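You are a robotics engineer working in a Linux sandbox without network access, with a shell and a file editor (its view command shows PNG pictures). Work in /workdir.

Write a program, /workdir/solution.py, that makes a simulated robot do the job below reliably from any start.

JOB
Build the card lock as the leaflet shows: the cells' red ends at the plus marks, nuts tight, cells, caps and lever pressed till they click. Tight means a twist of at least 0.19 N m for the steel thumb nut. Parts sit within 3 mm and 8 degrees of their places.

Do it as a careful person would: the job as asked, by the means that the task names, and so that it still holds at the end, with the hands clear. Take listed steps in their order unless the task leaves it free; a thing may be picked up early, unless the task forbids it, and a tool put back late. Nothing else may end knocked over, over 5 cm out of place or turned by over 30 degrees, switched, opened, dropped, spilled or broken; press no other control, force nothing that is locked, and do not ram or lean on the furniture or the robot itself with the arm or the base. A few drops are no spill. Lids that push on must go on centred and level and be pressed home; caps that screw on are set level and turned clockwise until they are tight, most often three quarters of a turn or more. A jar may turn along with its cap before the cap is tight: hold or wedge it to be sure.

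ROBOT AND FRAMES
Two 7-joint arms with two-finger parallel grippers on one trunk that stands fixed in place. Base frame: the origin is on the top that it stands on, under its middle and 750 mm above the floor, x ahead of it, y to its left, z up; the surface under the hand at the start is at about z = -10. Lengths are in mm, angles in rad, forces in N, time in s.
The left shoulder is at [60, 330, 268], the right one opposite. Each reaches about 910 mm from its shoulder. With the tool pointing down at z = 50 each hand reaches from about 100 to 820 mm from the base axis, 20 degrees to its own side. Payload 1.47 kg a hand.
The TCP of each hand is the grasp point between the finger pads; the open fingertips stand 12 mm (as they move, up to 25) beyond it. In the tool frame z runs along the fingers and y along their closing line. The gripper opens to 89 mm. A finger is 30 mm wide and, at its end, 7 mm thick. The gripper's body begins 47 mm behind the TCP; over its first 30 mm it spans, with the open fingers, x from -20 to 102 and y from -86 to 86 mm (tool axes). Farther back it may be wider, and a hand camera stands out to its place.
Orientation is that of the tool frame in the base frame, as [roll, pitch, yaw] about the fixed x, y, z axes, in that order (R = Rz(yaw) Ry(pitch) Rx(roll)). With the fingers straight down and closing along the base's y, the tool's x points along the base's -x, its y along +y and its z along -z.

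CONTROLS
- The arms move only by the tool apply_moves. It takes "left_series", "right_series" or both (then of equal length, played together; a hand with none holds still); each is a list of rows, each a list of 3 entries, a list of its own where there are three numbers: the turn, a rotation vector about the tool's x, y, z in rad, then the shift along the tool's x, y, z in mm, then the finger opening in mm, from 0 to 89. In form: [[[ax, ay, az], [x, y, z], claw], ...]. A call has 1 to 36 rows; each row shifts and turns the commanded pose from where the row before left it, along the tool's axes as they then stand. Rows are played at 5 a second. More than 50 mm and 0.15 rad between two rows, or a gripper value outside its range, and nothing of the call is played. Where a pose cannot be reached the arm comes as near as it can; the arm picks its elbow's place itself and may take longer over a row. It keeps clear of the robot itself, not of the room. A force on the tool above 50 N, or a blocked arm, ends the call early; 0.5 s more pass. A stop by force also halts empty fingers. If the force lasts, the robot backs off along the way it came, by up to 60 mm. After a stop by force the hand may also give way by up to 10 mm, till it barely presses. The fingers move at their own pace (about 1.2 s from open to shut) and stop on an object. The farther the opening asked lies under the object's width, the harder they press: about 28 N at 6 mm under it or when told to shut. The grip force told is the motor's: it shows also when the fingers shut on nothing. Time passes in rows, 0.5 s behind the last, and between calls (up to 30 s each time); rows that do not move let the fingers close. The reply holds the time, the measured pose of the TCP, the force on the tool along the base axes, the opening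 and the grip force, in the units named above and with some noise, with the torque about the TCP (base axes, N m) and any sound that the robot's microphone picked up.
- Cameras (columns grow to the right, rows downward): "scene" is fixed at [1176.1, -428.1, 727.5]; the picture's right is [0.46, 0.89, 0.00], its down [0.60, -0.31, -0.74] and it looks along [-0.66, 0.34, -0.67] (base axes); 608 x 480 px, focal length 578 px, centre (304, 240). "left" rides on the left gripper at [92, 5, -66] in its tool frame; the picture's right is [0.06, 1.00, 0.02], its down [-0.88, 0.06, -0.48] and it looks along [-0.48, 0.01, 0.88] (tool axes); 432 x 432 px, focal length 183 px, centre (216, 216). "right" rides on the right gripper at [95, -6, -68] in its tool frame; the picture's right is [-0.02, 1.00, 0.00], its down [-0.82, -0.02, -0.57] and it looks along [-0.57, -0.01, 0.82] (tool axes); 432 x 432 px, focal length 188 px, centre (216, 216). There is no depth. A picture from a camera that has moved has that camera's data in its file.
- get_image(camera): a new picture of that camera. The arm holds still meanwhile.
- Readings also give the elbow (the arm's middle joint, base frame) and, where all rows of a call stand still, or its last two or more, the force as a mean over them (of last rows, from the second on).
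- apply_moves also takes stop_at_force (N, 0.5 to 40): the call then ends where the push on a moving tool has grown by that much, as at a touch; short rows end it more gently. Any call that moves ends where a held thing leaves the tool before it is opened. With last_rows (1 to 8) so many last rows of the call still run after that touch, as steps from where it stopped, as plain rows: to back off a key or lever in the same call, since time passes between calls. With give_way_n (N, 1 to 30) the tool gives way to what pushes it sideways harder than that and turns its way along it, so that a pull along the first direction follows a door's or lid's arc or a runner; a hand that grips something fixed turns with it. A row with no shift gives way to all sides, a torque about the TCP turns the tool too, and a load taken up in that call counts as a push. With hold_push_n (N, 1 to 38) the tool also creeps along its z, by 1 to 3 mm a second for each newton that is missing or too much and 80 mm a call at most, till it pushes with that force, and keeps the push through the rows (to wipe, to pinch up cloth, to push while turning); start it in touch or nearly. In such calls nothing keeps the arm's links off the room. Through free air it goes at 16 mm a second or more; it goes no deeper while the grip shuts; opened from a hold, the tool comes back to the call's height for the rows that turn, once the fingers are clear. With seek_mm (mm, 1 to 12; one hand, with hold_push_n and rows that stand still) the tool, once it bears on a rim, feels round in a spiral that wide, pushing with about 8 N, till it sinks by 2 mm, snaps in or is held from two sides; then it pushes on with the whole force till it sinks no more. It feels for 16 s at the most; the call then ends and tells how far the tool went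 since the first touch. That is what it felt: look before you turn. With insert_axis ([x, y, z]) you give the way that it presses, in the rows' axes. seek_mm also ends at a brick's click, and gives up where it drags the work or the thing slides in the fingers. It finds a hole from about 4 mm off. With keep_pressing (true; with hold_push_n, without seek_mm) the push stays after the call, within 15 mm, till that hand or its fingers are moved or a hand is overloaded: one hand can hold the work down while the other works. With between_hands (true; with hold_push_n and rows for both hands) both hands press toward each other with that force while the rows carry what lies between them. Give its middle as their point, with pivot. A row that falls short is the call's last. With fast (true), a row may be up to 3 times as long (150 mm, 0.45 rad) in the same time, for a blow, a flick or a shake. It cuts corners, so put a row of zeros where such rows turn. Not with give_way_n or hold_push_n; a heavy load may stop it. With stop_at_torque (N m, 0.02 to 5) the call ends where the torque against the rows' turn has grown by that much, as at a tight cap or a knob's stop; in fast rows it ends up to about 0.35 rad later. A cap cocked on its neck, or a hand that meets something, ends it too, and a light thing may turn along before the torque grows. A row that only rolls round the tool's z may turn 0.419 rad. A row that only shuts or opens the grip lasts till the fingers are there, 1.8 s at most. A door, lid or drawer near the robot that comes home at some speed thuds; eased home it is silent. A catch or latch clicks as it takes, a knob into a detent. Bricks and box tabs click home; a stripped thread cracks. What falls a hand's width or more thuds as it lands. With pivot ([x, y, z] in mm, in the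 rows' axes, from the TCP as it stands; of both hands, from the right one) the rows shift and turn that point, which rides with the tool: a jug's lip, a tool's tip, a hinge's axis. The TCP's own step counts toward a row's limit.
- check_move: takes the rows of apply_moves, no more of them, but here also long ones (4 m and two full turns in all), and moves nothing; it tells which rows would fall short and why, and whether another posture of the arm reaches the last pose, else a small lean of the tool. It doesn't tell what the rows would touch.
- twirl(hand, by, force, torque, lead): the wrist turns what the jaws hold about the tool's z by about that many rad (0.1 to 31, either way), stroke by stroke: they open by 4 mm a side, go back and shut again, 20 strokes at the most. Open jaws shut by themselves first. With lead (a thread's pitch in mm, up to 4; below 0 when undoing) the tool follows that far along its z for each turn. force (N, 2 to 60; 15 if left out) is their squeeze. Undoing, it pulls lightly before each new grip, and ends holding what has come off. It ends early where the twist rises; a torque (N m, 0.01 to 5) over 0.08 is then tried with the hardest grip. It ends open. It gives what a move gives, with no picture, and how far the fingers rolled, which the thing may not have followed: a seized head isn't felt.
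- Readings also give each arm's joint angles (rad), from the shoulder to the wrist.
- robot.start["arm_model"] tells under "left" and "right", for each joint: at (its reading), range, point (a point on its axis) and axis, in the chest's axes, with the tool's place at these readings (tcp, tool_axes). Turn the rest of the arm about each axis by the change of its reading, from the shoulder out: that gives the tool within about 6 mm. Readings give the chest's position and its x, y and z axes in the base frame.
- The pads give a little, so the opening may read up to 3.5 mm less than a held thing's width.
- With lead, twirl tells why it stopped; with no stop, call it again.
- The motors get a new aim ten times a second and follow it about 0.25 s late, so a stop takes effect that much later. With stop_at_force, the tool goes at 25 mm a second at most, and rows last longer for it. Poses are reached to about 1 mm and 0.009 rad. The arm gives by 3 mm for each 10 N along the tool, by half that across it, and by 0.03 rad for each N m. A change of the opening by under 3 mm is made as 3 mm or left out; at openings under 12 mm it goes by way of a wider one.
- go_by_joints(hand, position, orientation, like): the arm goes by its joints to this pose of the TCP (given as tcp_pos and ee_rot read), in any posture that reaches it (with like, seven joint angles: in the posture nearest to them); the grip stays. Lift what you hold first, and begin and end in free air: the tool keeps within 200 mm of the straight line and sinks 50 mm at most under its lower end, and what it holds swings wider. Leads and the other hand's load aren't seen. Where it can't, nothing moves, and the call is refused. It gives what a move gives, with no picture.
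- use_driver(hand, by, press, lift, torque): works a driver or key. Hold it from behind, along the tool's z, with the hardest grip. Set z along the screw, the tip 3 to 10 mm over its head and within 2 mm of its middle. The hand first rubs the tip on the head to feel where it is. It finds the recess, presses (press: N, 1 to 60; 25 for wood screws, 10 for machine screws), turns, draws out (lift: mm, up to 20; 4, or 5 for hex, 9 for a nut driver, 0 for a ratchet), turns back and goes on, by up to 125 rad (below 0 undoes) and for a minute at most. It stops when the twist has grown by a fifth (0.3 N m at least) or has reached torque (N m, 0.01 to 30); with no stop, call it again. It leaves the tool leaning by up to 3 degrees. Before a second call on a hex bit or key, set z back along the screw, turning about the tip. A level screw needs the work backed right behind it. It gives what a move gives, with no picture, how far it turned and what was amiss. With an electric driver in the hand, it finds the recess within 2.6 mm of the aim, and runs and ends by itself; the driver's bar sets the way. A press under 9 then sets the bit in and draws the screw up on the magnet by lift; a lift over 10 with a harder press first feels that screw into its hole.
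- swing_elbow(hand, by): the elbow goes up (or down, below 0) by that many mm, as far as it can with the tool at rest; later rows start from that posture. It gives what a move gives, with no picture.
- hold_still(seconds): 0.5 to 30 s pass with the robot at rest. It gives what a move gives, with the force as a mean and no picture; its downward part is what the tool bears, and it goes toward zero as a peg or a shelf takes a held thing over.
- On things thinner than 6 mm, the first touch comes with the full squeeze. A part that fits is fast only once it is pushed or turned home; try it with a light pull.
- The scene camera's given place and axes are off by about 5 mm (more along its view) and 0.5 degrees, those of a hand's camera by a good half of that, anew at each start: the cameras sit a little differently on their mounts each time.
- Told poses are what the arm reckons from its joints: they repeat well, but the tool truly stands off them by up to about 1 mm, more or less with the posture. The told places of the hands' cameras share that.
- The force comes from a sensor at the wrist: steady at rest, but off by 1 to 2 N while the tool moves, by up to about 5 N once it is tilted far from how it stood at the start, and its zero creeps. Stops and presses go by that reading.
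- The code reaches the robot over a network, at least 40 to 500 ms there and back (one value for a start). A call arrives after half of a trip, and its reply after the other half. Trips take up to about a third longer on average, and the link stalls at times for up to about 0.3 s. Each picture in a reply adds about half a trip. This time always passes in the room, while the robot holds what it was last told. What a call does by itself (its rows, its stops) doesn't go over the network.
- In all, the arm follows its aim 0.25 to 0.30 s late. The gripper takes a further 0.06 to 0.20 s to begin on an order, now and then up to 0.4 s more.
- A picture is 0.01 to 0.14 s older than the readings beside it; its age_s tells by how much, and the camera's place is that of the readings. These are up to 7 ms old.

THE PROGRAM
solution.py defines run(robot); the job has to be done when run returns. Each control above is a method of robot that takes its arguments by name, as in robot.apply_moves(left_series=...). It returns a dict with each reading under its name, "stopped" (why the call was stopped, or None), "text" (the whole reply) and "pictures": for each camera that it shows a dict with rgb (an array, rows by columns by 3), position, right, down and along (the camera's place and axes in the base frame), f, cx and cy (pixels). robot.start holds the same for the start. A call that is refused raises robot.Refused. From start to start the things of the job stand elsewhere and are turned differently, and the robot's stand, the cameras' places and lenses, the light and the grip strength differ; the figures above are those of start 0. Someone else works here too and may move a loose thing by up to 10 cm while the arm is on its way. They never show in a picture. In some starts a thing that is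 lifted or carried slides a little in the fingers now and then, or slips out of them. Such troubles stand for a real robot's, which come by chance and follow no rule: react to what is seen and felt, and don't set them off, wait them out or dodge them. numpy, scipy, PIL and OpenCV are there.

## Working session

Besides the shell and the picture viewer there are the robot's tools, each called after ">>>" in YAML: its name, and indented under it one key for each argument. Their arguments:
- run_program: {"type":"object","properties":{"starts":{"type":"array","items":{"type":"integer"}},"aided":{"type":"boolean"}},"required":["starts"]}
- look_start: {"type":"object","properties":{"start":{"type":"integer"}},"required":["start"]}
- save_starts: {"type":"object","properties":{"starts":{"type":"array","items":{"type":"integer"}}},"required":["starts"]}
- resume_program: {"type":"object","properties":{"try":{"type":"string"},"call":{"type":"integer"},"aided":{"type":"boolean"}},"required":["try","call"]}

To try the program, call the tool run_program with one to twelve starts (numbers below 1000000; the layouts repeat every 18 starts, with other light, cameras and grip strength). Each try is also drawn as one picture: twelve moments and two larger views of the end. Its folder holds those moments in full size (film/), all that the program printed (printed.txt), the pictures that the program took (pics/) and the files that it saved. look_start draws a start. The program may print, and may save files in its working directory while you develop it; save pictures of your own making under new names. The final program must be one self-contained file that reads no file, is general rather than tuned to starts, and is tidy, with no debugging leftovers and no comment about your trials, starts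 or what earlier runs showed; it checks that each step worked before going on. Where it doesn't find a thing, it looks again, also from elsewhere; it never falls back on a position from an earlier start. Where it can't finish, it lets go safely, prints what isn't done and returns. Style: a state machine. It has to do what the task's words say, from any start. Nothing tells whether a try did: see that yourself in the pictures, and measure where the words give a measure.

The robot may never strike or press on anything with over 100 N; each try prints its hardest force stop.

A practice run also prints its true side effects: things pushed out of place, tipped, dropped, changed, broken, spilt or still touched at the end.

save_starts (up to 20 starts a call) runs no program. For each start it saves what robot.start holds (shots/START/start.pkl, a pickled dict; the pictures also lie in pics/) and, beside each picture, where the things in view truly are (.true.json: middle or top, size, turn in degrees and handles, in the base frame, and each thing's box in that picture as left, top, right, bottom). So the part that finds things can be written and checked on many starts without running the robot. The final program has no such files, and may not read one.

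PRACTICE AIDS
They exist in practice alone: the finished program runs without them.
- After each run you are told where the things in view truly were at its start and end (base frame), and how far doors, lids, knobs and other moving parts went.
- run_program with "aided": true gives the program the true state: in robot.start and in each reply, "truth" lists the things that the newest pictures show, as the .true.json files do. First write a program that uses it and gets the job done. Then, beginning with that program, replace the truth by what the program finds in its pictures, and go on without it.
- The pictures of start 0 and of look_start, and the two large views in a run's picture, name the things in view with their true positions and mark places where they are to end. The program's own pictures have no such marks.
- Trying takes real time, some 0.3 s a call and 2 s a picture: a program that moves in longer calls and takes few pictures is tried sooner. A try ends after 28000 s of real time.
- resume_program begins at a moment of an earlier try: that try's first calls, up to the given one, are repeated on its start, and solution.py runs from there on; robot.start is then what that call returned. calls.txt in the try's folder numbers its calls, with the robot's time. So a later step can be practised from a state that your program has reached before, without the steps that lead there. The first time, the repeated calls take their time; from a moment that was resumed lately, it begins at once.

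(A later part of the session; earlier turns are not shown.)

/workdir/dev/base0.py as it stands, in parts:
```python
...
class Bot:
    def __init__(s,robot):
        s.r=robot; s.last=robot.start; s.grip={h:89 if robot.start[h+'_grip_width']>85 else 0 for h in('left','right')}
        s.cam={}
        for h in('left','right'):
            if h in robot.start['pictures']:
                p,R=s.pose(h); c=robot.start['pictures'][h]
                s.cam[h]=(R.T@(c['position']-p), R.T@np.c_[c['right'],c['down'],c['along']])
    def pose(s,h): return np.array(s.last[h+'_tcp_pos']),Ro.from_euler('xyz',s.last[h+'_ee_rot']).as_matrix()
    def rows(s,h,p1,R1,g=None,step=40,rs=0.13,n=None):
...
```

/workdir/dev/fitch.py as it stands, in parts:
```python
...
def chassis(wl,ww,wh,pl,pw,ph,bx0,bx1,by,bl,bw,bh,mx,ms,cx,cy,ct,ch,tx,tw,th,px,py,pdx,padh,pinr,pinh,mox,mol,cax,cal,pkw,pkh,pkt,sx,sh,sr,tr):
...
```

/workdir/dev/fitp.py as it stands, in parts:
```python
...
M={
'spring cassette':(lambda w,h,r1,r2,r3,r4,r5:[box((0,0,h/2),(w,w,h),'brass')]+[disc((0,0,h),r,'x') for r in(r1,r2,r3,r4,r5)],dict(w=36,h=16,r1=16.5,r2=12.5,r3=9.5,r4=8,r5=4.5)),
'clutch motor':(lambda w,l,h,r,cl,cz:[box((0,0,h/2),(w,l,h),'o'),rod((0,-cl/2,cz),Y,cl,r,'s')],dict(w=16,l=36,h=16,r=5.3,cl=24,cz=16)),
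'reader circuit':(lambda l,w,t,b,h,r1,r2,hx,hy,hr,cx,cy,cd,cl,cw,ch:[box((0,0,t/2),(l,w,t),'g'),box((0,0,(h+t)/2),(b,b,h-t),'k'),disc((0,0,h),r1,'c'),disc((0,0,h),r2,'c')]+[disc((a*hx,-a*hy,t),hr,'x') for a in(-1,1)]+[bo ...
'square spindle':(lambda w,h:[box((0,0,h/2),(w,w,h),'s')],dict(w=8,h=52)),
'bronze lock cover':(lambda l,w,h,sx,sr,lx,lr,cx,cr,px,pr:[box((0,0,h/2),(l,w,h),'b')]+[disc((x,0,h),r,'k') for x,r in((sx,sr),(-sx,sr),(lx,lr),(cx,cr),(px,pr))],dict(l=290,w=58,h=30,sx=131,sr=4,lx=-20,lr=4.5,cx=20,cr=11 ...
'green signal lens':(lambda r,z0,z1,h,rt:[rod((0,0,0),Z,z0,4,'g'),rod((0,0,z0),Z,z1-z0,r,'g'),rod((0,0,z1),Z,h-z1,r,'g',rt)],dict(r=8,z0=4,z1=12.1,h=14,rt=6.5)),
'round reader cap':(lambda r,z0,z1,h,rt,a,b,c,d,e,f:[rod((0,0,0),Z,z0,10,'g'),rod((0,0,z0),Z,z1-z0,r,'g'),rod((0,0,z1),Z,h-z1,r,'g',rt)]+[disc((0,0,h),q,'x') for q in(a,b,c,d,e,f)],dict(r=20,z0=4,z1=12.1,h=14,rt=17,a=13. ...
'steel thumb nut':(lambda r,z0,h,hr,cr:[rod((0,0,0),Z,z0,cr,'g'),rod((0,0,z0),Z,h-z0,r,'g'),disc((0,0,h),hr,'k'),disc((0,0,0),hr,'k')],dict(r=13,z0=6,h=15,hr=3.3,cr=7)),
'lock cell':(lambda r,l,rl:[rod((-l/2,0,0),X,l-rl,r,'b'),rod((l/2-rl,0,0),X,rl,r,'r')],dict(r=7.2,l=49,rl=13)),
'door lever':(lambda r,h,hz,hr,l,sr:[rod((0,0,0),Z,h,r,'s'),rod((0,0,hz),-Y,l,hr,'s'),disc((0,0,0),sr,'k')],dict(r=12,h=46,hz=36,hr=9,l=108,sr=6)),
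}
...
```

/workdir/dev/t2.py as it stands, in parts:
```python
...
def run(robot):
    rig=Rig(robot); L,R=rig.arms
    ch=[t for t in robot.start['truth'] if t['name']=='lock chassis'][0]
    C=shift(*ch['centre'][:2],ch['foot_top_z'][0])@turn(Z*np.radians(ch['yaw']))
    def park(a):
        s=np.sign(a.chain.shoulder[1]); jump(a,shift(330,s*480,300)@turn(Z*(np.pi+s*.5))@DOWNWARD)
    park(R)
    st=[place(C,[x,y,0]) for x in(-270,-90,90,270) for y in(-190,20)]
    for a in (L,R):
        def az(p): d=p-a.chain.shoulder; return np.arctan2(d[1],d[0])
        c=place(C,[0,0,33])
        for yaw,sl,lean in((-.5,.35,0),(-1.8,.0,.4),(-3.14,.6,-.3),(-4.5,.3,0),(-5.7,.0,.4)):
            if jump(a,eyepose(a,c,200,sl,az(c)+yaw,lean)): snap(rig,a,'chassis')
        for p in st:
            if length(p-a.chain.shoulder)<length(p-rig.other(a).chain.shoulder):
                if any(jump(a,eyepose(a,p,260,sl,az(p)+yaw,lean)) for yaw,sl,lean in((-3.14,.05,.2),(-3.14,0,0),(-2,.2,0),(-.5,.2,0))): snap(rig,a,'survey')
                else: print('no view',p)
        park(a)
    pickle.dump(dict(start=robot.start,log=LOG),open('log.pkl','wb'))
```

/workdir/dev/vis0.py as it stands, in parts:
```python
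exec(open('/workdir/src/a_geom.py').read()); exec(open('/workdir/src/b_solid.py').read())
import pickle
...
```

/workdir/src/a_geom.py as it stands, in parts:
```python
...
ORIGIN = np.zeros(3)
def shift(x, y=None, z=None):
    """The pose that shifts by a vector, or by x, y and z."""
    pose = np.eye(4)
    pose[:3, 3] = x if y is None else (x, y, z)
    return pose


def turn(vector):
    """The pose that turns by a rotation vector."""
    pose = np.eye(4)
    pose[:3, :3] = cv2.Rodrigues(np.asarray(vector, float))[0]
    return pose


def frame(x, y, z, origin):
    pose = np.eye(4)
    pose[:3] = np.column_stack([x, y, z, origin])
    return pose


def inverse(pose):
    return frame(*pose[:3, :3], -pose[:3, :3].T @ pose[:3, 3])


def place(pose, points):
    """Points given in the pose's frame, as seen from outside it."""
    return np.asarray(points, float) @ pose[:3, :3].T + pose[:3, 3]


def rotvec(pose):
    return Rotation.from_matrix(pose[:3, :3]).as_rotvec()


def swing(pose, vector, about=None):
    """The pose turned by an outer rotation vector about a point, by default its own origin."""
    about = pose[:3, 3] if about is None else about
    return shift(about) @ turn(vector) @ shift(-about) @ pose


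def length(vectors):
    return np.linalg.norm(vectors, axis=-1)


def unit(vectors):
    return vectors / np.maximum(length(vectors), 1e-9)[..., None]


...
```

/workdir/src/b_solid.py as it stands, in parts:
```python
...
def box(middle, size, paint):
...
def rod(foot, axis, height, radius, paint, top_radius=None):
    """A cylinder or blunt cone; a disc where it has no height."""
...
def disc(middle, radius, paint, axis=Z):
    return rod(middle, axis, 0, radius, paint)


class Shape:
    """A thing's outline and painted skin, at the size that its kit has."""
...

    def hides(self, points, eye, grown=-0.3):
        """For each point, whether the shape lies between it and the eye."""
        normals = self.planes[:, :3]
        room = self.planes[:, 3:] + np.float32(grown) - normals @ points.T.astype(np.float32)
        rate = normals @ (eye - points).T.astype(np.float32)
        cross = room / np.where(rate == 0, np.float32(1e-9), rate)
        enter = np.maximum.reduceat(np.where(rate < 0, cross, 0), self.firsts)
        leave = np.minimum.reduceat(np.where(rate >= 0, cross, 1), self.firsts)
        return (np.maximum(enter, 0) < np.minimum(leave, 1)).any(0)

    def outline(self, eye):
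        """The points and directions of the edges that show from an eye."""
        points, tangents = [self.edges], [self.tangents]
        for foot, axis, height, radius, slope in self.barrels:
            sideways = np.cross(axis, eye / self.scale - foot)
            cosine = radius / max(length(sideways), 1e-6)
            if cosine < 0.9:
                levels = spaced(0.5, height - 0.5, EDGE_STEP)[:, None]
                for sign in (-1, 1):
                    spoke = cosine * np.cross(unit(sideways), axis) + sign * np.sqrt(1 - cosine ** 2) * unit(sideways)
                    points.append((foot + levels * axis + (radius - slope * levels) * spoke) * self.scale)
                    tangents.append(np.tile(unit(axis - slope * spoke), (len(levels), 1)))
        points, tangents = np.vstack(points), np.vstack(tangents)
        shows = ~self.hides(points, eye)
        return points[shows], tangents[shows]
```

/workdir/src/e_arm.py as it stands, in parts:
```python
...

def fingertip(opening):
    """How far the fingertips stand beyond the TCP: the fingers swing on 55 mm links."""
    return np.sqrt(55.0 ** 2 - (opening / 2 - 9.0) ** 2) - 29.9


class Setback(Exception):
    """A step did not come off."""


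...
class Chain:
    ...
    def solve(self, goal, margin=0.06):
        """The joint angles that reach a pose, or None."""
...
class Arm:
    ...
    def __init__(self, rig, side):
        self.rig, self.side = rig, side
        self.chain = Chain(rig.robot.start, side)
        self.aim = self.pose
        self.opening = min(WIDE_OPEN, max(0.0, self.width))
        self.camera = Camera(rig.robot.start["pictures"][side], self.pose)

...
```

View /workdir/v/a.png

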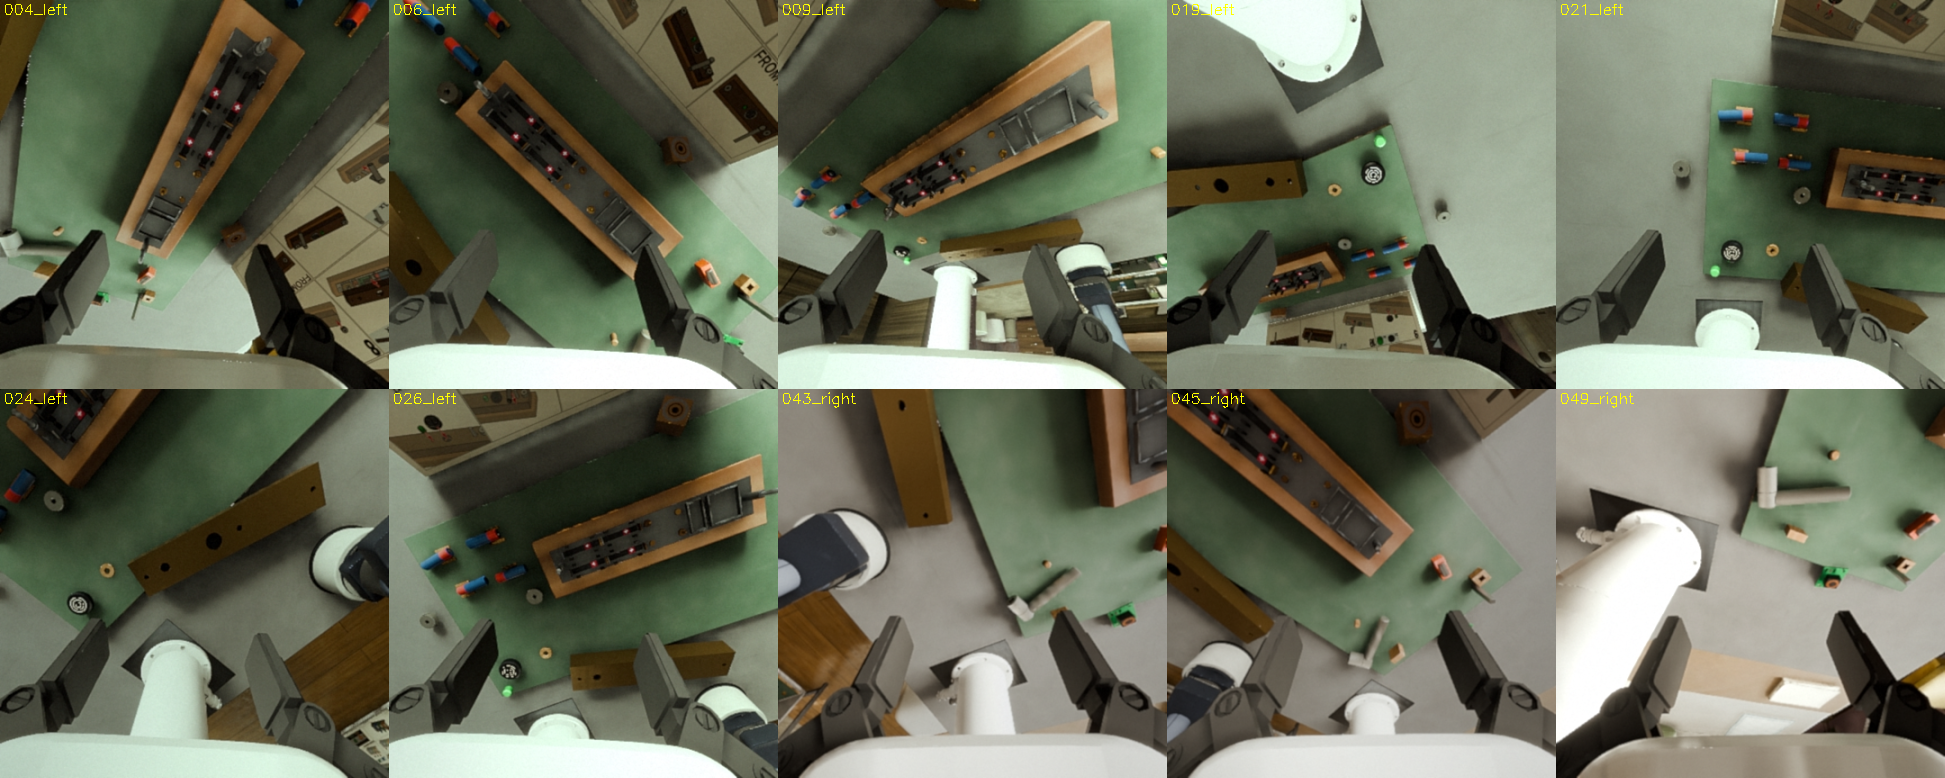

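```bash
cd /workdir && python - <<'E'
s=open('src/b_solid.py').read()
a=s.index('    def hides('); b=s.index('    def outline(')
s=s[:a]+'''    def meets(self, starts, ends, grown=0.0):
        """The share of each straight way at which it first meets the shape; 1 where it does not."""
        normals = self.planes[:, :3]
        room = self.planes[:, 3:] + np.float32(grown) - normals @ starts.T.astype(np.float32)
        rate = normals @ (ends - starts).T.astype(np.float32)
        cross = room / np.where(rate == 0, np.float32(1e-9), rate)
        enter = np.maximum(np.maximum.reduceat(np.where(rate < 0, cross, 0), self.firsts), 0)
        leave = np.minimum.reduceat(np.where(rate >= 0, cross, 1), self.firsts)
        return np.where(enter < np.minimum(leave, 1), enter, 1).min(0)

    def hides(self, points, eye, grown=-0.3):
        """For each point, whether the shape lies between it and the eye."""
        return self.meets(points, eye, grown) < 1

'''+s[b:]
open('src/b_solid.py','w').write(s)
E
cat > src/c_kit.py <<'E'
# ---------------------------------------------------------------------------
# The kit, at its nominal size
#
# The chassis' frame has its origin under the middle of the wooden base, x toward the lever's
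# end and z up. Each part's frame is parallel to it once the part is built in.
# ---------------------------------------------------------------------------

SIGNS = (-1, 1)
BEDS = [(x, y) for x in (-96, -40) for y in (-13.5, 13.5)]
STUDS = (-131, 131)
LENS_X, READER_X, MOTOR_X, SPINDLE_X = -20, 20, 63, 100
PLATE_TOP, BED_TOP, COVER_TOP = 33, 35, 60


def chassis_solids():
    solids = [box((0, 0, 15), (318.5, 88.7, 30), "wood"), box((0, 0, 31.5), (281, 49.5, 3), "steel")]
    for x, y in BEDS:
        solids += [box((x, y, 33.9), (49.7, 8, 1.8), "black"), box((x + 9, y, 34.8), (8.4, 8, 0), "red")]
        solids += [box((x + 18 * a, y + 9.1 * b, 37.4), (6, 2.8, 8.8), "black") for a in SIGNS for b in SIGNS]
        solids += [box((x + 26.7 * a, y, 38.9), (1.4, 9.8, 11.8), "brass") for a in SIGNS]
    for a in SIGNS:
        solids += [rod((READER_X + 21 * a, -14 * a, 33), Z, 1.8, 5, "brass"),
                   rod((READER_X + 21 * a, -14 * a, 34.8), Z, 6.2, 1.9, "brass"),
                   rod((READER_X + 21 * a, 14 * a, 33), Z, 1.8, 4, "brass")]
        for x, inner in ((MOTOR_X, 17.5), (SPINDLE_X, 37.4)):
            solids += [box((x + a * (inner + 1.7) / 2, 0, 35.9), (1.7, 40.8, 5.8), "steel"),
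                       box((x, 19.55 * a, 35.9), (inner + 3.4, 1.7, 5.8), "steel")]
    for x in STUDS:
        solids += [rod((x, 0, 33), Z, 23.5, 4.8, "steel"), rod((x, 0, 56.5), Z, 20.5, 2.9, "steel")]
    return solids


def rings(level, *paints):
    """Concentric prints on a level face, given from the outside in as (radius, paint)."""
    return [disc((0, 0, level), radius, paint) for radius, paint in paints]


SOLIDS = {
    "chassis": chassis_solids(),
    "cell": [rod((-24.1, 0, 0), X, 34.7, 7.3, "blue"), rod((10.6, 0, 0), X, 13.5, 7.3, "red")],
    "circuit": [box((0, 0, 0.75), (54, 42, 1.5), "green"), box((0, 0, 8.75), (23.2, 23.2, 14.5), "black"),
                *rings(16, (10.6, "brass"), (6.8, "black")),
                *[disc((21 * a, -14 * a, 1.5), 2.7, "") for a in SIGNS],
                *[box((20 * a, y * a, 2.4), (8, 4, 1.8), "black") for a in SIGNS for y in (0.5, 7.5, 14.5)]],
    "motor": [box((0, 0, 8), (15.9, 35.7, 16), "orange"), rod((0, -11.25, 16), Y, 22.5, 5.3, "steel")],
    "cassette": [box((0, 0, 8), (35.7, 35.7, 16), "brass"),
                 *rings(16, (16.06, ""), (11.86, "brass"), (9.42, ""), (7.47, "brass"), (4.3, "black"))],
    "spindle": [box((0, 0, 26), (7.8, 7.8, 52), "steel")],
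    "cover": [box((0, 0, 15), (289.4, 58, 30), "bronze"),
              *[disc((x, 0, 30), radius, "black") for x, radius in
                ((STUDS[0], 3.7), (STUDS[1], 3.7), (LENS_X, 4.3), (READER_X, 12.07), (SPINDLE_X, 7.1))]],
    "nut": [rod(ORIGIN, Z, 6, 7, "steel"), rod((0, 0, 6), Z, 9, 12.9, "steel"),
            *rings(0, (3.25, "black")), *rings(15, (3.25, "black"))],
    "cap": [rod(ORIGIN, Z, 3.5, 11.3, "black"), rod((0, 0, 3.5), Z, 8.25, 19.9, "black"),
            rod((0, 0, 11.75), Z, 2.25, 19.9, "black", 18),
            *rings(14, (13.15, "steel"), (11.5, "black"), (9.15, "steel"), (7.5, "black"),
                   (5.13, "steel"), (3.47, "black"))],
    "lens": [rod(ORIGIN, Z, 3.3, 3.7, "lime"), rod((0, 0, 3.3), Z, 8.1, 8, "lime"),
             rod((0, 0, 11.4), Z, 2.6, 8, "lime", 6.1)],
    "lever": [rod(ORIGIN, Z, 45.6, 12, "steel"), rod((0, 0, 35.6), -Y, 107, 9, "steel"), *rings(0, (6, "black"))],
}


E
cat > src/d_sight.py <<'E'
# ---------------------------------------------------------------------------
# Pictures, and how shapes are fitted to them
# ---------------------------------------------------------------------------

def fingertip(opening):
    """How far the fingertips stand beyond the TCP: the fingers swing on 55 mm links."""
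    return np.sqrt(55.0 ** 2 - (opening / 2 - 9.0) ** 2) - 29.9


def hand_boxes(opening):
    """The hand as boxes in the tool's frame, each by its lowest and its highest corner."""
    finger = np.array([[(-15, 0, -13), (15, 7, 0)], [(-15.5, 0, -45), (15.5, 12.5, -13)],
                       [(-16, 2, -57), (16, 26, -45)], [(-16, 4, -90), (16, 44, -57)]])
    finger += (0, opening / 2, fingertip(opening))
    body = [[(-26, -56, -90), (33, 56, -44)], [(-39, -55, -190), (39, 55, -90)], [(-58, -22, -116), (-30, 22, -78)],
            [(33, -15, -125), (75, 15, -80)], [(72, -23, -100), (115, 23, -58)]]
    return np.vstack([finger, np.sort(finger * (1, -1, 1), axis=1), body])


def corners(low, high):
    return np.array(list(itertools.product(*zip(low, high))))


def told_pose(picture):
    pose = frame(picture["right"], picture["down"], picture["along"], picture["position"])
    return shift(pose[:3, 3]) @ turn(rotvec(pose))


def slack(shifts, turns, axes=np.eye(3)):
    """The covariance of a pose that may be off by so much along and about the given axes."""
    both = np.kron(np.eye(2), axes[:3, :3])
    return both @ np.diag(np.r_[np.broadcast_to(shifts, 3), np.broadcast_to(turns, 3)] ** 2) @ both.T


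def sample(image, pixels, method=cv2.INTER_LINEAR):
    """An image's values at a table of pixel positions."""
    return cv2.remap(image, pixels.astype(np.float32), None, method, borderMode=cv2.BORDER_REPLICATE)


class Camera:
    """A hand's camera. It truly sits at its told pose times fix."""

    def __init__(self, picture, tool):
        self.mount = inverse(tool) @ told_pose(picture)
        self.fix = np.eye(4)


class View:
    """A picture of a hand's camera."""

    def __init__(self, picture, camera, opening):
        self.camera, self.opening = camera, opening
        self.told = told_pose(picture)
        self.tool = self.told @ inverse(camera.mount)
        self.focal = picture["f"]
        self.centre = np.array([picture["cx"], picture["cy"]]) - 0.5
        self.image = cv2.GaussianBlur(np.asarray(picture["rgb"], np.float32), (0, 0), 0.6)
        self.align()

    def align(self):
        """Takes over the camera's fix, and masks the hand."""
        self.pose = self.told @ self.camera.fix
        self.eye, self.inward = self.pose[:3, 3], inverse(self.pose)
        clear = np.zeros(self.image.shape[:2], np.uint8)
        clear[2:-2, 2:-2] = 1
        for low, high in hand_boxes(self.opening)[:9]:
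            outline = cv2.convexHull(np.round(self.project(place(self.tool, corners(low, high)))).astype(np.int32))
            cv2.fillConvexPoly(clear, outline, 0)
        self.clear = cv2.erode(clear, np.ones((5, 5), np.uint8))

    def project(self, points):
        local = place(self.inward, points)
        return np.clip(local[..., :2] / np.maximum(local[..., 2:], 1) * self.focal + self.centre, -9e3, 9e3)

    def shows(self, points, screens=()):
        """For each point, whether it is in the picture, behind neither the hand nor a screen."""
        shows = sample(self.clear, self.project(points)[None], cv2.INTER_NEAREST)[0] > 0
        for shape, pose in screens:
            inward = inverse(pose)
            shows &= ~shape.hides(place(inward, points), place(inward, self.eye), 0.7)
        return shows

    def outline(self, shape, pose, screens=()):
        """The shape's edge points that show, their pixels, and the edges' runs in pixels for each mm."""
        points, tangents = shape.outline(place(inverse(pose), self.eye))
        points, ahead = place(pose, points), place(pose, points + tangents)
        shows = self.shows(points, screens)
        pixels = self.project(points[shows])
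        return points[shows], pixels, self.project(ahead[shows]) - pixels

    def match(self, shape, pose, reach, screens=()):
        """Pairs the shape's outline with the picture's edges, up to about reach pixels off.

        Gives the points, how their pixels move across the edge as they move, how far the edges
        lie off, and a weight for each.
        """
        points, pixels, runs = self.outline(shape, pose, screens)
        if not len(points):
            return points, points, np.zeros(0), np.zeros(0)
        normals = unit(runs[:, ::-1] * (1, -1))
        steps = np.arange(-int(4 * reach + 3), int(4 * reach + 3) + 1) / 2
        profiles = sample(self.image, pixels[:, None] + steps[:, None] * normals[:, None], cv2.INTER_CUBIC)
        slopes = length(profiles[:, 2:] - profiles[:, :-2]) / (profiles.mean((1, 2))[:, None] + 20)
        peaks = (slopes[:, 1:-1] > slopes[:, 2:]) & (slopes[:, 1:-1] >= slopes[:, :-2])
        best = (peaks * slopes[:, 1:-1] * np.exp(-0.5 * (steps[2:-2] / reach) ** 2)).argmax(1)
        rows = np.arange(len(best))
        before, peak, after = (slopes[rows, best + n] * peaks[rows, best] for n in range(3))
        offsets = steps[best + 2] + 0.25 * (before - after) / np.minimum(before - 2 * peak + after, -1e-6)
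        weights = peak ** 2 / (peak ** 2 + 0.1 ** 2) / (1 + (offsets / (0.6 * reach)) ** 2) ** 2
        local = place(self.inward, points)
        rates = np.c_[normals, -(normals * local[:, :2]).sum(1) / local[:, 2]] * self.focal / local[:, 2:]
        return points, rates @ self.pose[:3, :3].T, offsets, weights * np.minimum(length(runs), 2)


def nudge(pose, twist, about):
    return shift(twist[:3]) @ swing(pose, twist[3:6], about)


def fit(shape, guess, views, doubt, reaches=(2, 1.5, 1, 1, 0.8), screens=()):
    """The pose near a guess, whose covariance is the doubt, at which the shape's edges fit the views."""
    middle = place(guess, shape.middle)
    wobble = slack(0.2, 0.001) * (len(views) > 1)
    stiffness = np.linalg.inv(doubt)
    twist = np.zeros(6)
    for reach in reaches:
        normal, pull = stiffness.copy(), -stiffness @ twist
        for view in views:
            points, rates, offsets, weights = view.match(shape, nudge(guess, twist, middle), reach, screens)
            rates = np.c_[rates, np.cross(points - middle - twist[:3], rates)]
            own = (rates.T * weights) @ rates
            trust = np.linalg.inv(np.eye(6) + own @ wobble)
            normal += trust @ own
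            pull += trust @ (rates.T * weights) @ offsets
        twist += 1.2 * np.linalg.solve(normal, pull)
    return nudge(guess, twist, middle)


def calibrate(pose, scale, views):
    """Fits the chassis' level pose, the kit's scale and the cameras' fixes to views of the chassis."""
    cameras = list(dict.fromkeys(view.camera for view in views))
    wobble = slack(0.3, 0.001)
    for reach in (4, 4, 3, 3, 2, 2, 1.5, 1.5, 1, 1, 0.8, 0.8):
        shape = Shape(SOLIDS["chassis"], scale)
        normal = np.diag(np.r_[10, 10, 10, 0.1, 0.02, [3, 3, 3, 0.01, 0.01, 0.01] * len(cameras)] ** -2.0)
        pull = np.zeros(len(normal))
        for view in views:
            points, rates, offsets, weights = view.match(shape, pose, reach)
            arms = points - pose[:3, 3]
            own = -np.c_[rates @ view.pose[:3, :3], np.cross(points - view.eye, rates) @ view.pose[:3, :3]]
            table = np.column_stack([rates, np.cross(arms, rates)[:, 2], (arms * rates).sum(1),
                                     *[own * (camera is view.camera) for camera in cameras], offsets])
            shared = (own.T * weights) @ table
            sums = (table.T * weights) @ table - shared.T @ np.linalg.solve(
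                (own.T * weights) @ own + np.linalg.inv(wobble), shared)
            normal += sums[:-1, :-1]
            pull += sums[:-1, -1]
        step = 1.3 * np.linalg.solve(normal, pull)
        pose, scale = shift(step[:3]) @ swing(pose, step[3] * Z), scale * (1 + step[4])
        for camera, twist in zip(cameras, step[5:].reshape(-1, 6)):
            camera.fix = camera.fix @ shift(twist[:3]) @ turn(twist[3:])
        for view in views:
            view.align()
    return pose, scale


E
python - <<'E'
s=open('src/e_arm.py').read()
a=s.index('def fingertip'); b=s.index('class Setback')
open('src/e_arm.py','w').write(s[:a]+s[b:])
E
cat > dev/lib.py <<'E'
import glob,pickle,time,sys
for _f in sorted(glob.glob('/workdir/src/*.py')): exec(compile(open(_f).read(),_f,'exec'))
np.set_printoptions(precision=2,suppress=True,linewidth=200)
NAMES={'lock cell':'cell','reader circuit':'circuit','clutch motor':'motor','spring cassette':'cassette','square spindle':'spindle','bronze lock cover':'cover','steel thumb nut':'nut','round reader cap':'cap','green signal lens':'lens','door lever':'lever','lock chassis':'chassis'}
def mkviews(d):
    st=d['start']; cams={}
    for h in('left','right'):
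        T=shift(st[h+'_tcp_pos'])@turn(Rotation.from_euler('xyz',st[h+'_ee_rot']).as_rotvec()); cams[h]=Camera(st['pictures'][h],T)
    out=[]
    for c in [dict(st['pictures'][h],cam=h,tag='start',read=st,truth=st.get('truth')) for h in cams]+d['log']:
        v=View(c,cams[c['cam']],c['read'][c['cam']+'_grip_width']); v.tag=c['tag']; v.truth=c['truth']; v.side=c['cam']; out.append(v)
    return cams,out
def draw(v,items,size=300,pad=6,text='',whole=False,gamma=.7):
    uvs=[v.outline(s,T)[1] for s,T in items]
    uv=uvs[0] if uvs else []
    if whole or not len(uv): lo=np.zeros(2);hi=lo+432
    else: lo=uv.min(0)-pad;hi=uv.max(0)+pad
    m=(lo+hi)/2; k=size/(hi-lo).max(); lo=m-size/2/k
    im=cv2.warpAffine(v.image[...,::-1],np.array([[k,0,-k*lo[0]],[0,k,-k*lo[1]]]),(size,size),flags=cv2.INTER_CUBIC); im=(255*np.clip(im/255.,0,1)**gamma).astype(np.uint8)
    for n,uv in enumerate(uvs):
        for u in (uv-lo)*k: cv2.circle(im,tuple((u*16).astype(int)),10 if k>2 else 2,[(255,0,255),(0,255,255),(255,255,0)][n%3],-1,cv2.LINE_AA,4)
    cv2.putText(im,text,(2,12),0,.4,(0,0,0),3);cv2.putText(im,text,(2,12),0,.4,(255,255,255),1)
    return im
def sheet(ims,cols,name='/workdir/v/a.png'):
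    H=max(i.shape[0] for i in ims);W=max(i.shape[1] for i in ims)
    ims=[cv2.copyMakeBorder(i,0,H-i.shape[0],0,W-i.shape[1],0) for i in ims]
    while len(ims)%cols: ims.append(ims[0]*0)
    cv2.imwrite(name,np.vstack([np.hstack(ims[i:i+cols]) for i in range(0,len(ims),cols)]))
def truths(views):
    d={}
    for v in views:
        for t in v.truth or []: d[(t['name'],tuple(t['centre']))]=t
    return list(d.values())
E
cat > /tmp/a.py <<'E'
exec(open('/workdir/dev/lib.py').read())
CAL={}
for n in [0,1,3,4,5,6,7,8,11,13,15,17]:
    cams,V=mkviews(pickle.load(open(f'runs/010_start{n}/log.pkl','rb'))); TT=truths(V)
    ch=[t for t in TT if t['name']=='lock chassis'][0]; T0=shift(*ch['centre'][:2],ch['foot_top_z'][0])@turn(Z*np.radians(ch['yaw']))
    t=time.time(); T,s=calibrate(T0,.96,[v for v in V if v.tag=='chassis'])
    print(n,T[:3,3]-T0[:3,3],round(s*320-ch['size'][0],1),*[np.r_[c.fix[:3,3],rotvec(c.fix)*100] for c in cams.values()],round(time.time()-t,1))
    CAL[n]=(T,s,{h:c.fix for h,c in cams.items()})
    for t in TT:
        if t['name'] in('card lock board','card lock leaflet'): print('     ',t['name'],place(inverse(T),t['centre'])/s,np.array(t['size'])/s,t['yaw']-ch['yaw'],(np.array(t['foot_top_z'])-T[2,3])/s)
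pickle.dump(CAL,open('dev/cal10.pkl','wb'))
E
export OMP_NUM_THREADS=1; python /tmp/a.py
```

```text
0 [ 0.47 -0.11  1.97] -9.0 [ 3.06  0.   -1.11 -0.7  -0.22 -0.07] [-1.89 -0.91  4.8  -0.31 -0.04  0.03] 2.8
      card lock leaflet [ 26.87 266.67 121.75] [432.33 198.32 272.83] 0.0 [-14.66 258.17]
      card lock board [  0.29 -46.13   6.33] [719.84 339.98  39.87] 0.0 [-14.66  26.26]
1 [-0.5  -0.71  0.05] -8.0 [-1.89  1.6   0.39  0.13 -0.39  0.78] [-1.6   6.79  6.09  3.35  0.97  1.2 ] 3.3
      card lock board [  0.41 -44.91   7.18] [718.55 338.63  40.26] 0.0 [-12.44  27.83]
3 [ 0.16 -0.33  0.6 ] -0.5 [ 1.15  2.15  0.49 -0.13  0.36 -0.16] [-0.35 -2.51  0.34 -0.06  0.36 -0.66] 3.4
      card lock board [ -0.89 -45.23   6.71] [700.73 330.99  38.75] 0.0 [-13.19  26.61]
      card lock leaflet [ 39.37 267.18 120.88] [424.21 194.82 268.14] -4.0 [-13.19 254.95]
4 [-0.26  0.05 -0.89] 5.7 [ 0.85  0.8  -2.23 -0.08 -0.09 -0.08] [-2.36 -2.03  0.53  0.07  0.15 -0.16] 3.6
      card lock leaflet [ 13.26 262.02 125.27] [430.95 198.09 271.84] -1.0 [-10.65 261.19]
      card lock board [  0.14 -43.99   8.32] [685.93 323.47  37.93] 0.0 [-10.65  27.28]
5 [-0.26  0.84 -3.44] 11.5 [ 0.74  1.07 -6.    1.09  0.66 -1.37] [-3.83 -0.32 -7.7  -0.28  0.93 -0.87] 3.3
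      card lock leaflet [ 63.15 246.8  125.55] [422.85 193.33 266.73] -4.0 [ -7.82 258.92]
      card lock board [  0.15 -43.16  10.79] [673.04 317.39  37.22] 0.0 [-7.82 29.4 ]
6 [0.21 0.37 1.99] -4.9 [ 2.    2.96 -3.35 -0.11  0.09  0.5 ] [ 0.13  0.54 -1.89 -0.34 -0.79  0.24] 3.5
      card lock board [  0.4  -45.13   6.25] [710.43 334.44  39.47] 0.0 [-13.49  25.98]
7 [-0.49 -0.37  3.18] -17.2 [ 0.38  0.67 11.28 -0.37 -0.72  0.2 ] [-0.6   3.62 14.    2.44  0.2   0.5 ] 3.4
      card lock board [  0.12 -47.07   4.13] [739.96 349.43  41.11] 0.0 [-16.42  24.69]
8 [ 0.52 -0.26 -1.98] 9.1 [-2.31  0.81 -1.64 -0.1   0.05  0.53] [-2.41  2.14 -4.    0.29 -1.04  1.11] 3.3
      card lock board [  0.03 -44.     9.26] [678.98 319.88  38.18] 0.0 [-9.31 28.87]
11 [-0.01  0.24  1.85] -9.6 [-3.59 -1.16  2.16  0.45  0.43 -0.41] [-3.84 -2.97  2.22 -0.27  0.21  0.06] 3.2
      card lock board [ -0.39 -46.45   5.41] [722.14 340.57  39.94] 0.0 [-14.56  25.38]
      card lock leaflet [ 74.58 264.87 114.73] [411.   188.16 259.63] -1.0 [-14.56 245.07]
13 [-0.14  0.09 -3.78] 19.0 [ -0.76   2.8  -12.25  -0.57  -0.65   1.62] [-3.44  2.69 -7.85  0.29 -0.58  2.26] 3.8
      card lock board [  1.2  -42.42  10.91] [657.14 309.84  36.45] 0.0 [-7.31 29.14]
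15 [-0.03  1.   -0.63] 7.7 [ 3.92  5.27 -1.3   1.72 -1.96  1.37] [-2.82 -2.26 -2.15 -1.59 -0.97  2.7 ] 3.3
      card lock leaflet [-62.42 271.28 120.38] [415.87 191.13 262.55] 0.0 [-11.95 251.65]
      card lock board [  2.16 -42.98   8.01] [682.62 321.36  37.81] 0.0 [-11.95  26.91]
17 [ 0.12  0.73 -0.42] -2.6 [-0.71 -0.91  4.47  0.26  0.66 -0.79] [-1.28 -7.52 -0.23 -3.45  0.09 -1.07] 3.2
      card lock leaflet [ -0.67 259.75 127.84] [441.73 202.59 279.87] -4.0 [-11.05 267.77]
      card lock board [  0.56 -46.2    8.79] [706.98 333.12  39.68] 0.0 [-11.05  27.59]
```

```bash
cd /workdir && python - <<'E'
s=open('src/d_sight.py').read()
s=s.replace('''        self.image = cv2.GaussianBlur(np.asarray(picture["rgb"], np.float32), (0, 0), 0.6)
        self.align()
''','''        self.image = cv2.GaussianBlur(np.asarray(picture["rgb"], np.float32), (0, 0), 0.6)
        self.grain = grain(self.image)
        self.align()
''')
s=s.replace('''class Camera:''','''def grain(image):
    """For each pixel, the doubled direction of the edge there, scaled from 0 to 1 by its strength."""
    dx, dy = (cv2.Scharr(np.log(image + 20), -1, *order, scale=1 / 32) for order in ((1, 0), (0, 1)))
    tensor = np.dstack([(dy * dy - dx * dx).sum(2), -2 * (dx * dy).sum(2), (dx * dx + dy * dy).sum(2)])
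    floor = 0.3 * cv2.GaussianBlur(tensor[..., 2], (0, 0), 1.5) + 0.05 ** 2
    return tensor[..., :2] / (tensor[..., 2] + floor)[..., None]


def doubled(runs):
    x, y = unit(runs).T
    return np.c_[x * x - y * y, 2 * x * y].astype(np.float32)


def lattice(reach, step):
    """The points of a square grid that lie within a circle."""
    line = np.arange(-int(reach / step), int(reach / step) + 1) * step
    points = np.array(list(itertools.product(line, line)), float)
    return points[length(points) <= reach + step / 2]


class Camera:''')
a=s.index('        local = place(self.inward, points)\n        rates'); b=s.index('def nudge')
s=s[:a]+'''        return points, self.rates(points, normals), offsets, weights * np.minimum(length(runs), 2)

    def match_pieces(self, shape, pose, reach):
        """Like match, but from farther off: it slides whole pieces of the outline over the picture."""
        points, pixels, runs = self.outline(shape, pose)
        normals = unit(runs[:, ::-1] * (1, -1))
        offsets, weights = np.zeros(len(points)), np.zeros(len(points))
        pieces = np.round(place(inverse(pose), points)[:, 0] / 110)
        slides = lattice(reach, 1)
        for piece in (pieces == n for n in np.unique(pieces)):
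            scores = (sample(self.grain, pixels[piece] + slides[:, None]) * doubled(runs[piece])).sum(2).mean(1)
            offsets[piece] = normals[piece] @ slides[scores.argmax()]
            weights[piece] = 0.1 * max(0.0, scores.max()) * (piece.sum() > 150)
        return points, self.rates(points, normals), offsets, weights

    def rates(self, points, normals):
        """How fast each point's pixel moves along a direction in the picture as the point moves."""
        local = place(self.inward, points)
        rates = np.c_[normals, -(normals * local[:, :2]).sum(1) / local[:, 2]] * self.focal / local[:, 2:]
        return rates @ self.pose[:3, :3].T


'''+s[b:]
s=s.replace("for reach in (4, 4, 3, 3, 2, 2, 1.5, 1.5, 1, 1, 0.8, 0.8):","for reach in (12, 6, 3, 1.5, 1, 1, 0.8, 0.8):")
s=s.replace("= view.match(shape, pose, reach)\n            arms","= (view.match_pieces if reach > 2 else view.match)(shape, pose, reach)\n            arms")
s=s.replace("step = 1.3 * np.linalg","step = 1.1 * np.linalg")
open('src/d_sight.py','w').write(s)
E
export OMP_NUM_THREADS=1; python /tmp/a.py | grep -v board
```

```text
0 [ 0.44 -0.12  1.38] -6.2 [ 3.19  0.21 -2.68 -0.68 -0.25 -0.1 ] [-1.88 -0.63  3.28 -0.34 -0.06  0.  ] 2.0
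      card lock leaflet [ 26.73 264.21 121.24] [428.33 196.49 270.31] 0.0 [-13.91 256.4 ]
1 [-0.2  -0.59  1.42] -11.8 [-2.36  2.    2.04  0.4   0.11 -0.25] [ 0.38 -1.29 11.12 -0.48  0.03  0.06] 2.5
3 [ 0.14 -0.44  0.29] 0.3 [ 1.23  2.13  0.15 -0.14  0.31 -0.09] [-0.36 -2.61  0.04 -0.03  0.35 -0.59] 2.6
      card lock leaflet [ 38.93 266.57 120.89] [423.14 194.33 267.46] -4.0 [-12.84 254.62]
4 [-0.26  0.02 -1.26] 7.2 [ 0.89  0.8  -3.13 -0.12 -0.11 -0.04] [-2.31 -1.93 -0.32  0.08  0.13 -0.12] 2.5
      card lock leaflet [ 13.04 260.7  125.02] [428.78 197.09 270.48] -1.0 [-10.22 260.26]
5 [-0.27  0.29 -0.41] 4.8 [ 0.68 -0.05 -4.3   0.61  0.55 -1.  ] [-3.88  0.26 -5.82 -0.19  0.81 -0.5 ] 2.5
      card lock leaflet [ 62.94 252.56 125.15] [432.25 197.63 272.67] -4.0 [-11.19 261.48]
6 [0.1  0.42 0.82] -0.4 [ 1.88  3.39 -5.62 -0.13  0.13  0.45] [-4.74  0.88  3.4  -0.56 -0.57 -0.12] 2.5
7 [-0.41 -0.05 -0.11] -2.0 [ 1.03  1.65  3.41 -0.11 -0.6  -0.61] [-0.78 -0.39  8.46 -0.25  0.57 -0.28] 2.6
8 [ 0.52 -0.25 -1.45] 6.5 [-2.3   0.44 -0.18 -0.11  0.04  0.54] [-2.37  1.79 -2.53  0.29 -1.03  1.13] 2.7
11 [-0.02 -0.03 -0.28] -3.0 [-3.9  -0.86 -0.54  0.46  0.27  0.11] [-3.31 -3.19 -0.85 -0.45 -0.19  0.55] 2.9
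      card lock leaflet [ 71.25 259.75 114.51] [402.37 184.2  254.18] -1.0 [-12.07 242.12]
13 [-0.1  -0.08  0.59] -0.1 [-0.92  1.9  -2.32  0.06 -0.34 -0.36] [-2.94  0.39  0.72 -0.12 -0.65  0.28] 2.6
15 [-0.13 -0.35 -1.42] 1.7 [ 0.46  3.06 -7.07 -0.52  0.01 -0.63] [-4.08  0.6   1.15  0.03  0.07 -0.46] 2.6
      card lock leaflet [-57.32 278.46 123.65] [424.24 194.98 267.83] 0.0 [-11.34 257.56]
17 [-0.05  0.08  0.44] 1.3 [-0.37 -0.78  0.61 -0.04  0.43 -0.25] [-5.59  2.01  4.62 -0.35 -0.07 -0.14] 2.6
      card lock leaflet [ -2.84 256.66 125.38] [436.29 200.09 276.42] -4.0 [-11.8  263.59]
```

```bash
cd /workdir && sed -i "s/\[v for v in V if v.tag=='chassis'\]/V/" /tmp/a.py && export OMP_NUM_THREADS=1; python /tmp/a.py | grep -v board
```

```text
0 [ 0.49 -0.01 -0.04] 0.3 [ 3.35  0.71 -6.   -0.52 -0.23 -0.18] [-1.78  0.29 -0.02 -0.2  -0.02 -0.19] 4.4
      card lock leaflet [ 26.53 258.61 120.19] [419.5  192.44 264.73] 0.0 [-12.18 252.56]
1 [-0.03 -0.65 -0.56] 1.1 [-2.14  3.3  -5.46  0.28 -0.06 -0.1 ] [ 0.74  0.13  3.97 -0.45 -0.07  0.18] 4.4
3 [ 0.21 -0.59  0.43] 0.8 [ 1.34  2.14 -0.24 -0.19  0.18  0.52] [ 0.31 -2.56 -0.43  0.13 -0.1  -0.09] 4.7
      card lock leaflet [ 37.18 266.31 120.56] [422.48 194.03 267.05] -4.0 [-12.97 254.08]
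4 [-0.38  0.08  0.04] 0.1 [ 0.8   0.38  1.2  -0.16 -0.19  0.28] [-1.99 -2.37  4.    0.1  -0.05  0.2 ] 4.3
      card lock leaflet [ 12.49 267.14 126.64] [439.08 201.83 276.98] -1.0 [-11.85 265.12]
5 [-0.41  0.38  0.17] 0.2 [ 0.93 -0.94 -1.26  0.56  0.19 -0.07] [-3.   -0.06 -2.66 -0.18  0.27  0.43] 4.4
      card lock leaflet [ 61.44 257.25 126.46] [438.97 200.7  276.91] -4.0 [-11.99 264.91]
6 [0.1  0.46 0.73] 0.0 [ 1.73  3.55 -5.7  -0.05  0.29  0.03] [-5.01  0.89  3.21 -0.67 -0.33 -0.49] 4.4
7 [-0.39 -0.14 -0.41] -0.2 [ 1.19  1.71  2.41 -0.15 -0.74 -0.2 ] [-0.29 -0.17  7.56 -0.24  0.21  0.06] 4.6
8 [ 0.62 -0.24  0.23] -0.0 [-2.49 -0.41  3.12 -0.17  0.14  0.47] [-2.02  1.21  0.95  0.31 -1.01  1.  ] 4.4
11 [ 0.07 -0.04 -0.69] 0.4 [-3.8  -0.55 -2.56  0.37  0.12  0.11] [-3.42 -2.64 -2.87 -0.4  -0.17  0.58] 4.5
      card lock leaflet [ 70.4  256.85 113.69] [397.99 182.2  251.41] -1.0 [-11.51 239.91]
13 [-0.09 -0.09  0.53] -0.6 [-1.44  2.67 -1.93  0.45 -0.09 -0.51] [-3.11  0.2   1.22 -0.23 -0.48  0.16] 4.6
15 [-0.11 -0.15 -0.65] -0.4 [ 0.08  3.02 -6.07 -0.49  0.08 -0.41] [-3.94  0.74  2.4   0.13  0.02 -0.3 ] 4.8
      card lock leaflet [-58.06 280.34 123.71] [427.29 196.38 269.76] 0.0 [-12.24 258.59]
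17 [-0.03  0.1   0.74] 0.4 [-0.42 -0.81  0.99 -0.06  0.4  -0.17] [-5.52  1.88  5.08 -0.35 -0.12 -0.07] 4.8
      card lock leaflet [ -3.06 257.34 125.41] [437.47 200.64 277.17] -4.0 [-12.14 264.  ]
```

```bash
cd /workdir && cat >> dev/lib.py <<'E'
def load10(n):
    cams,V=mkviews(pickle.load(open(f'/workdir/runs/010_start{n}/log.pkl','rb')))
    T,s,fx=pickle.load(open('/workdir/dev/cal10.pkl','rb'))[n]
    for h in cams: cams[h].fix=fx[h]
    for v in V: v.align()
    return cams,V,T,s
S10=[0,1,3,4,5,6,7,8,11,13,15,17]
E
cat > /tmp/b.py <<'E'
exec(open('/workdir/dev/lib.py').read())
ims=[]
for n in [0,7,8,15]:
    cams,V,T,s=load10(n)
    for h in cams:
        vs=[v for v in V if v.side==h]; v=vs[2]; v.image=np.median([u.image for u in vs],0).astype(np.float32)
        B=hand_boxes(v.opening)
        for k in(0,4):
            sh=Shape([box((a+b)/2,b-a,'k') for a,b in B[k:k+2]]); v.clear[:]=1
            ims.append(draw(v,[(sh,v.tool)],300,text=f'{n}{h}',gamma=.5))
sheet(ims[:15],5)
E
export OMP_NUM_THREADS=1; python /tmp/b.py
```

```text
(no output)
```

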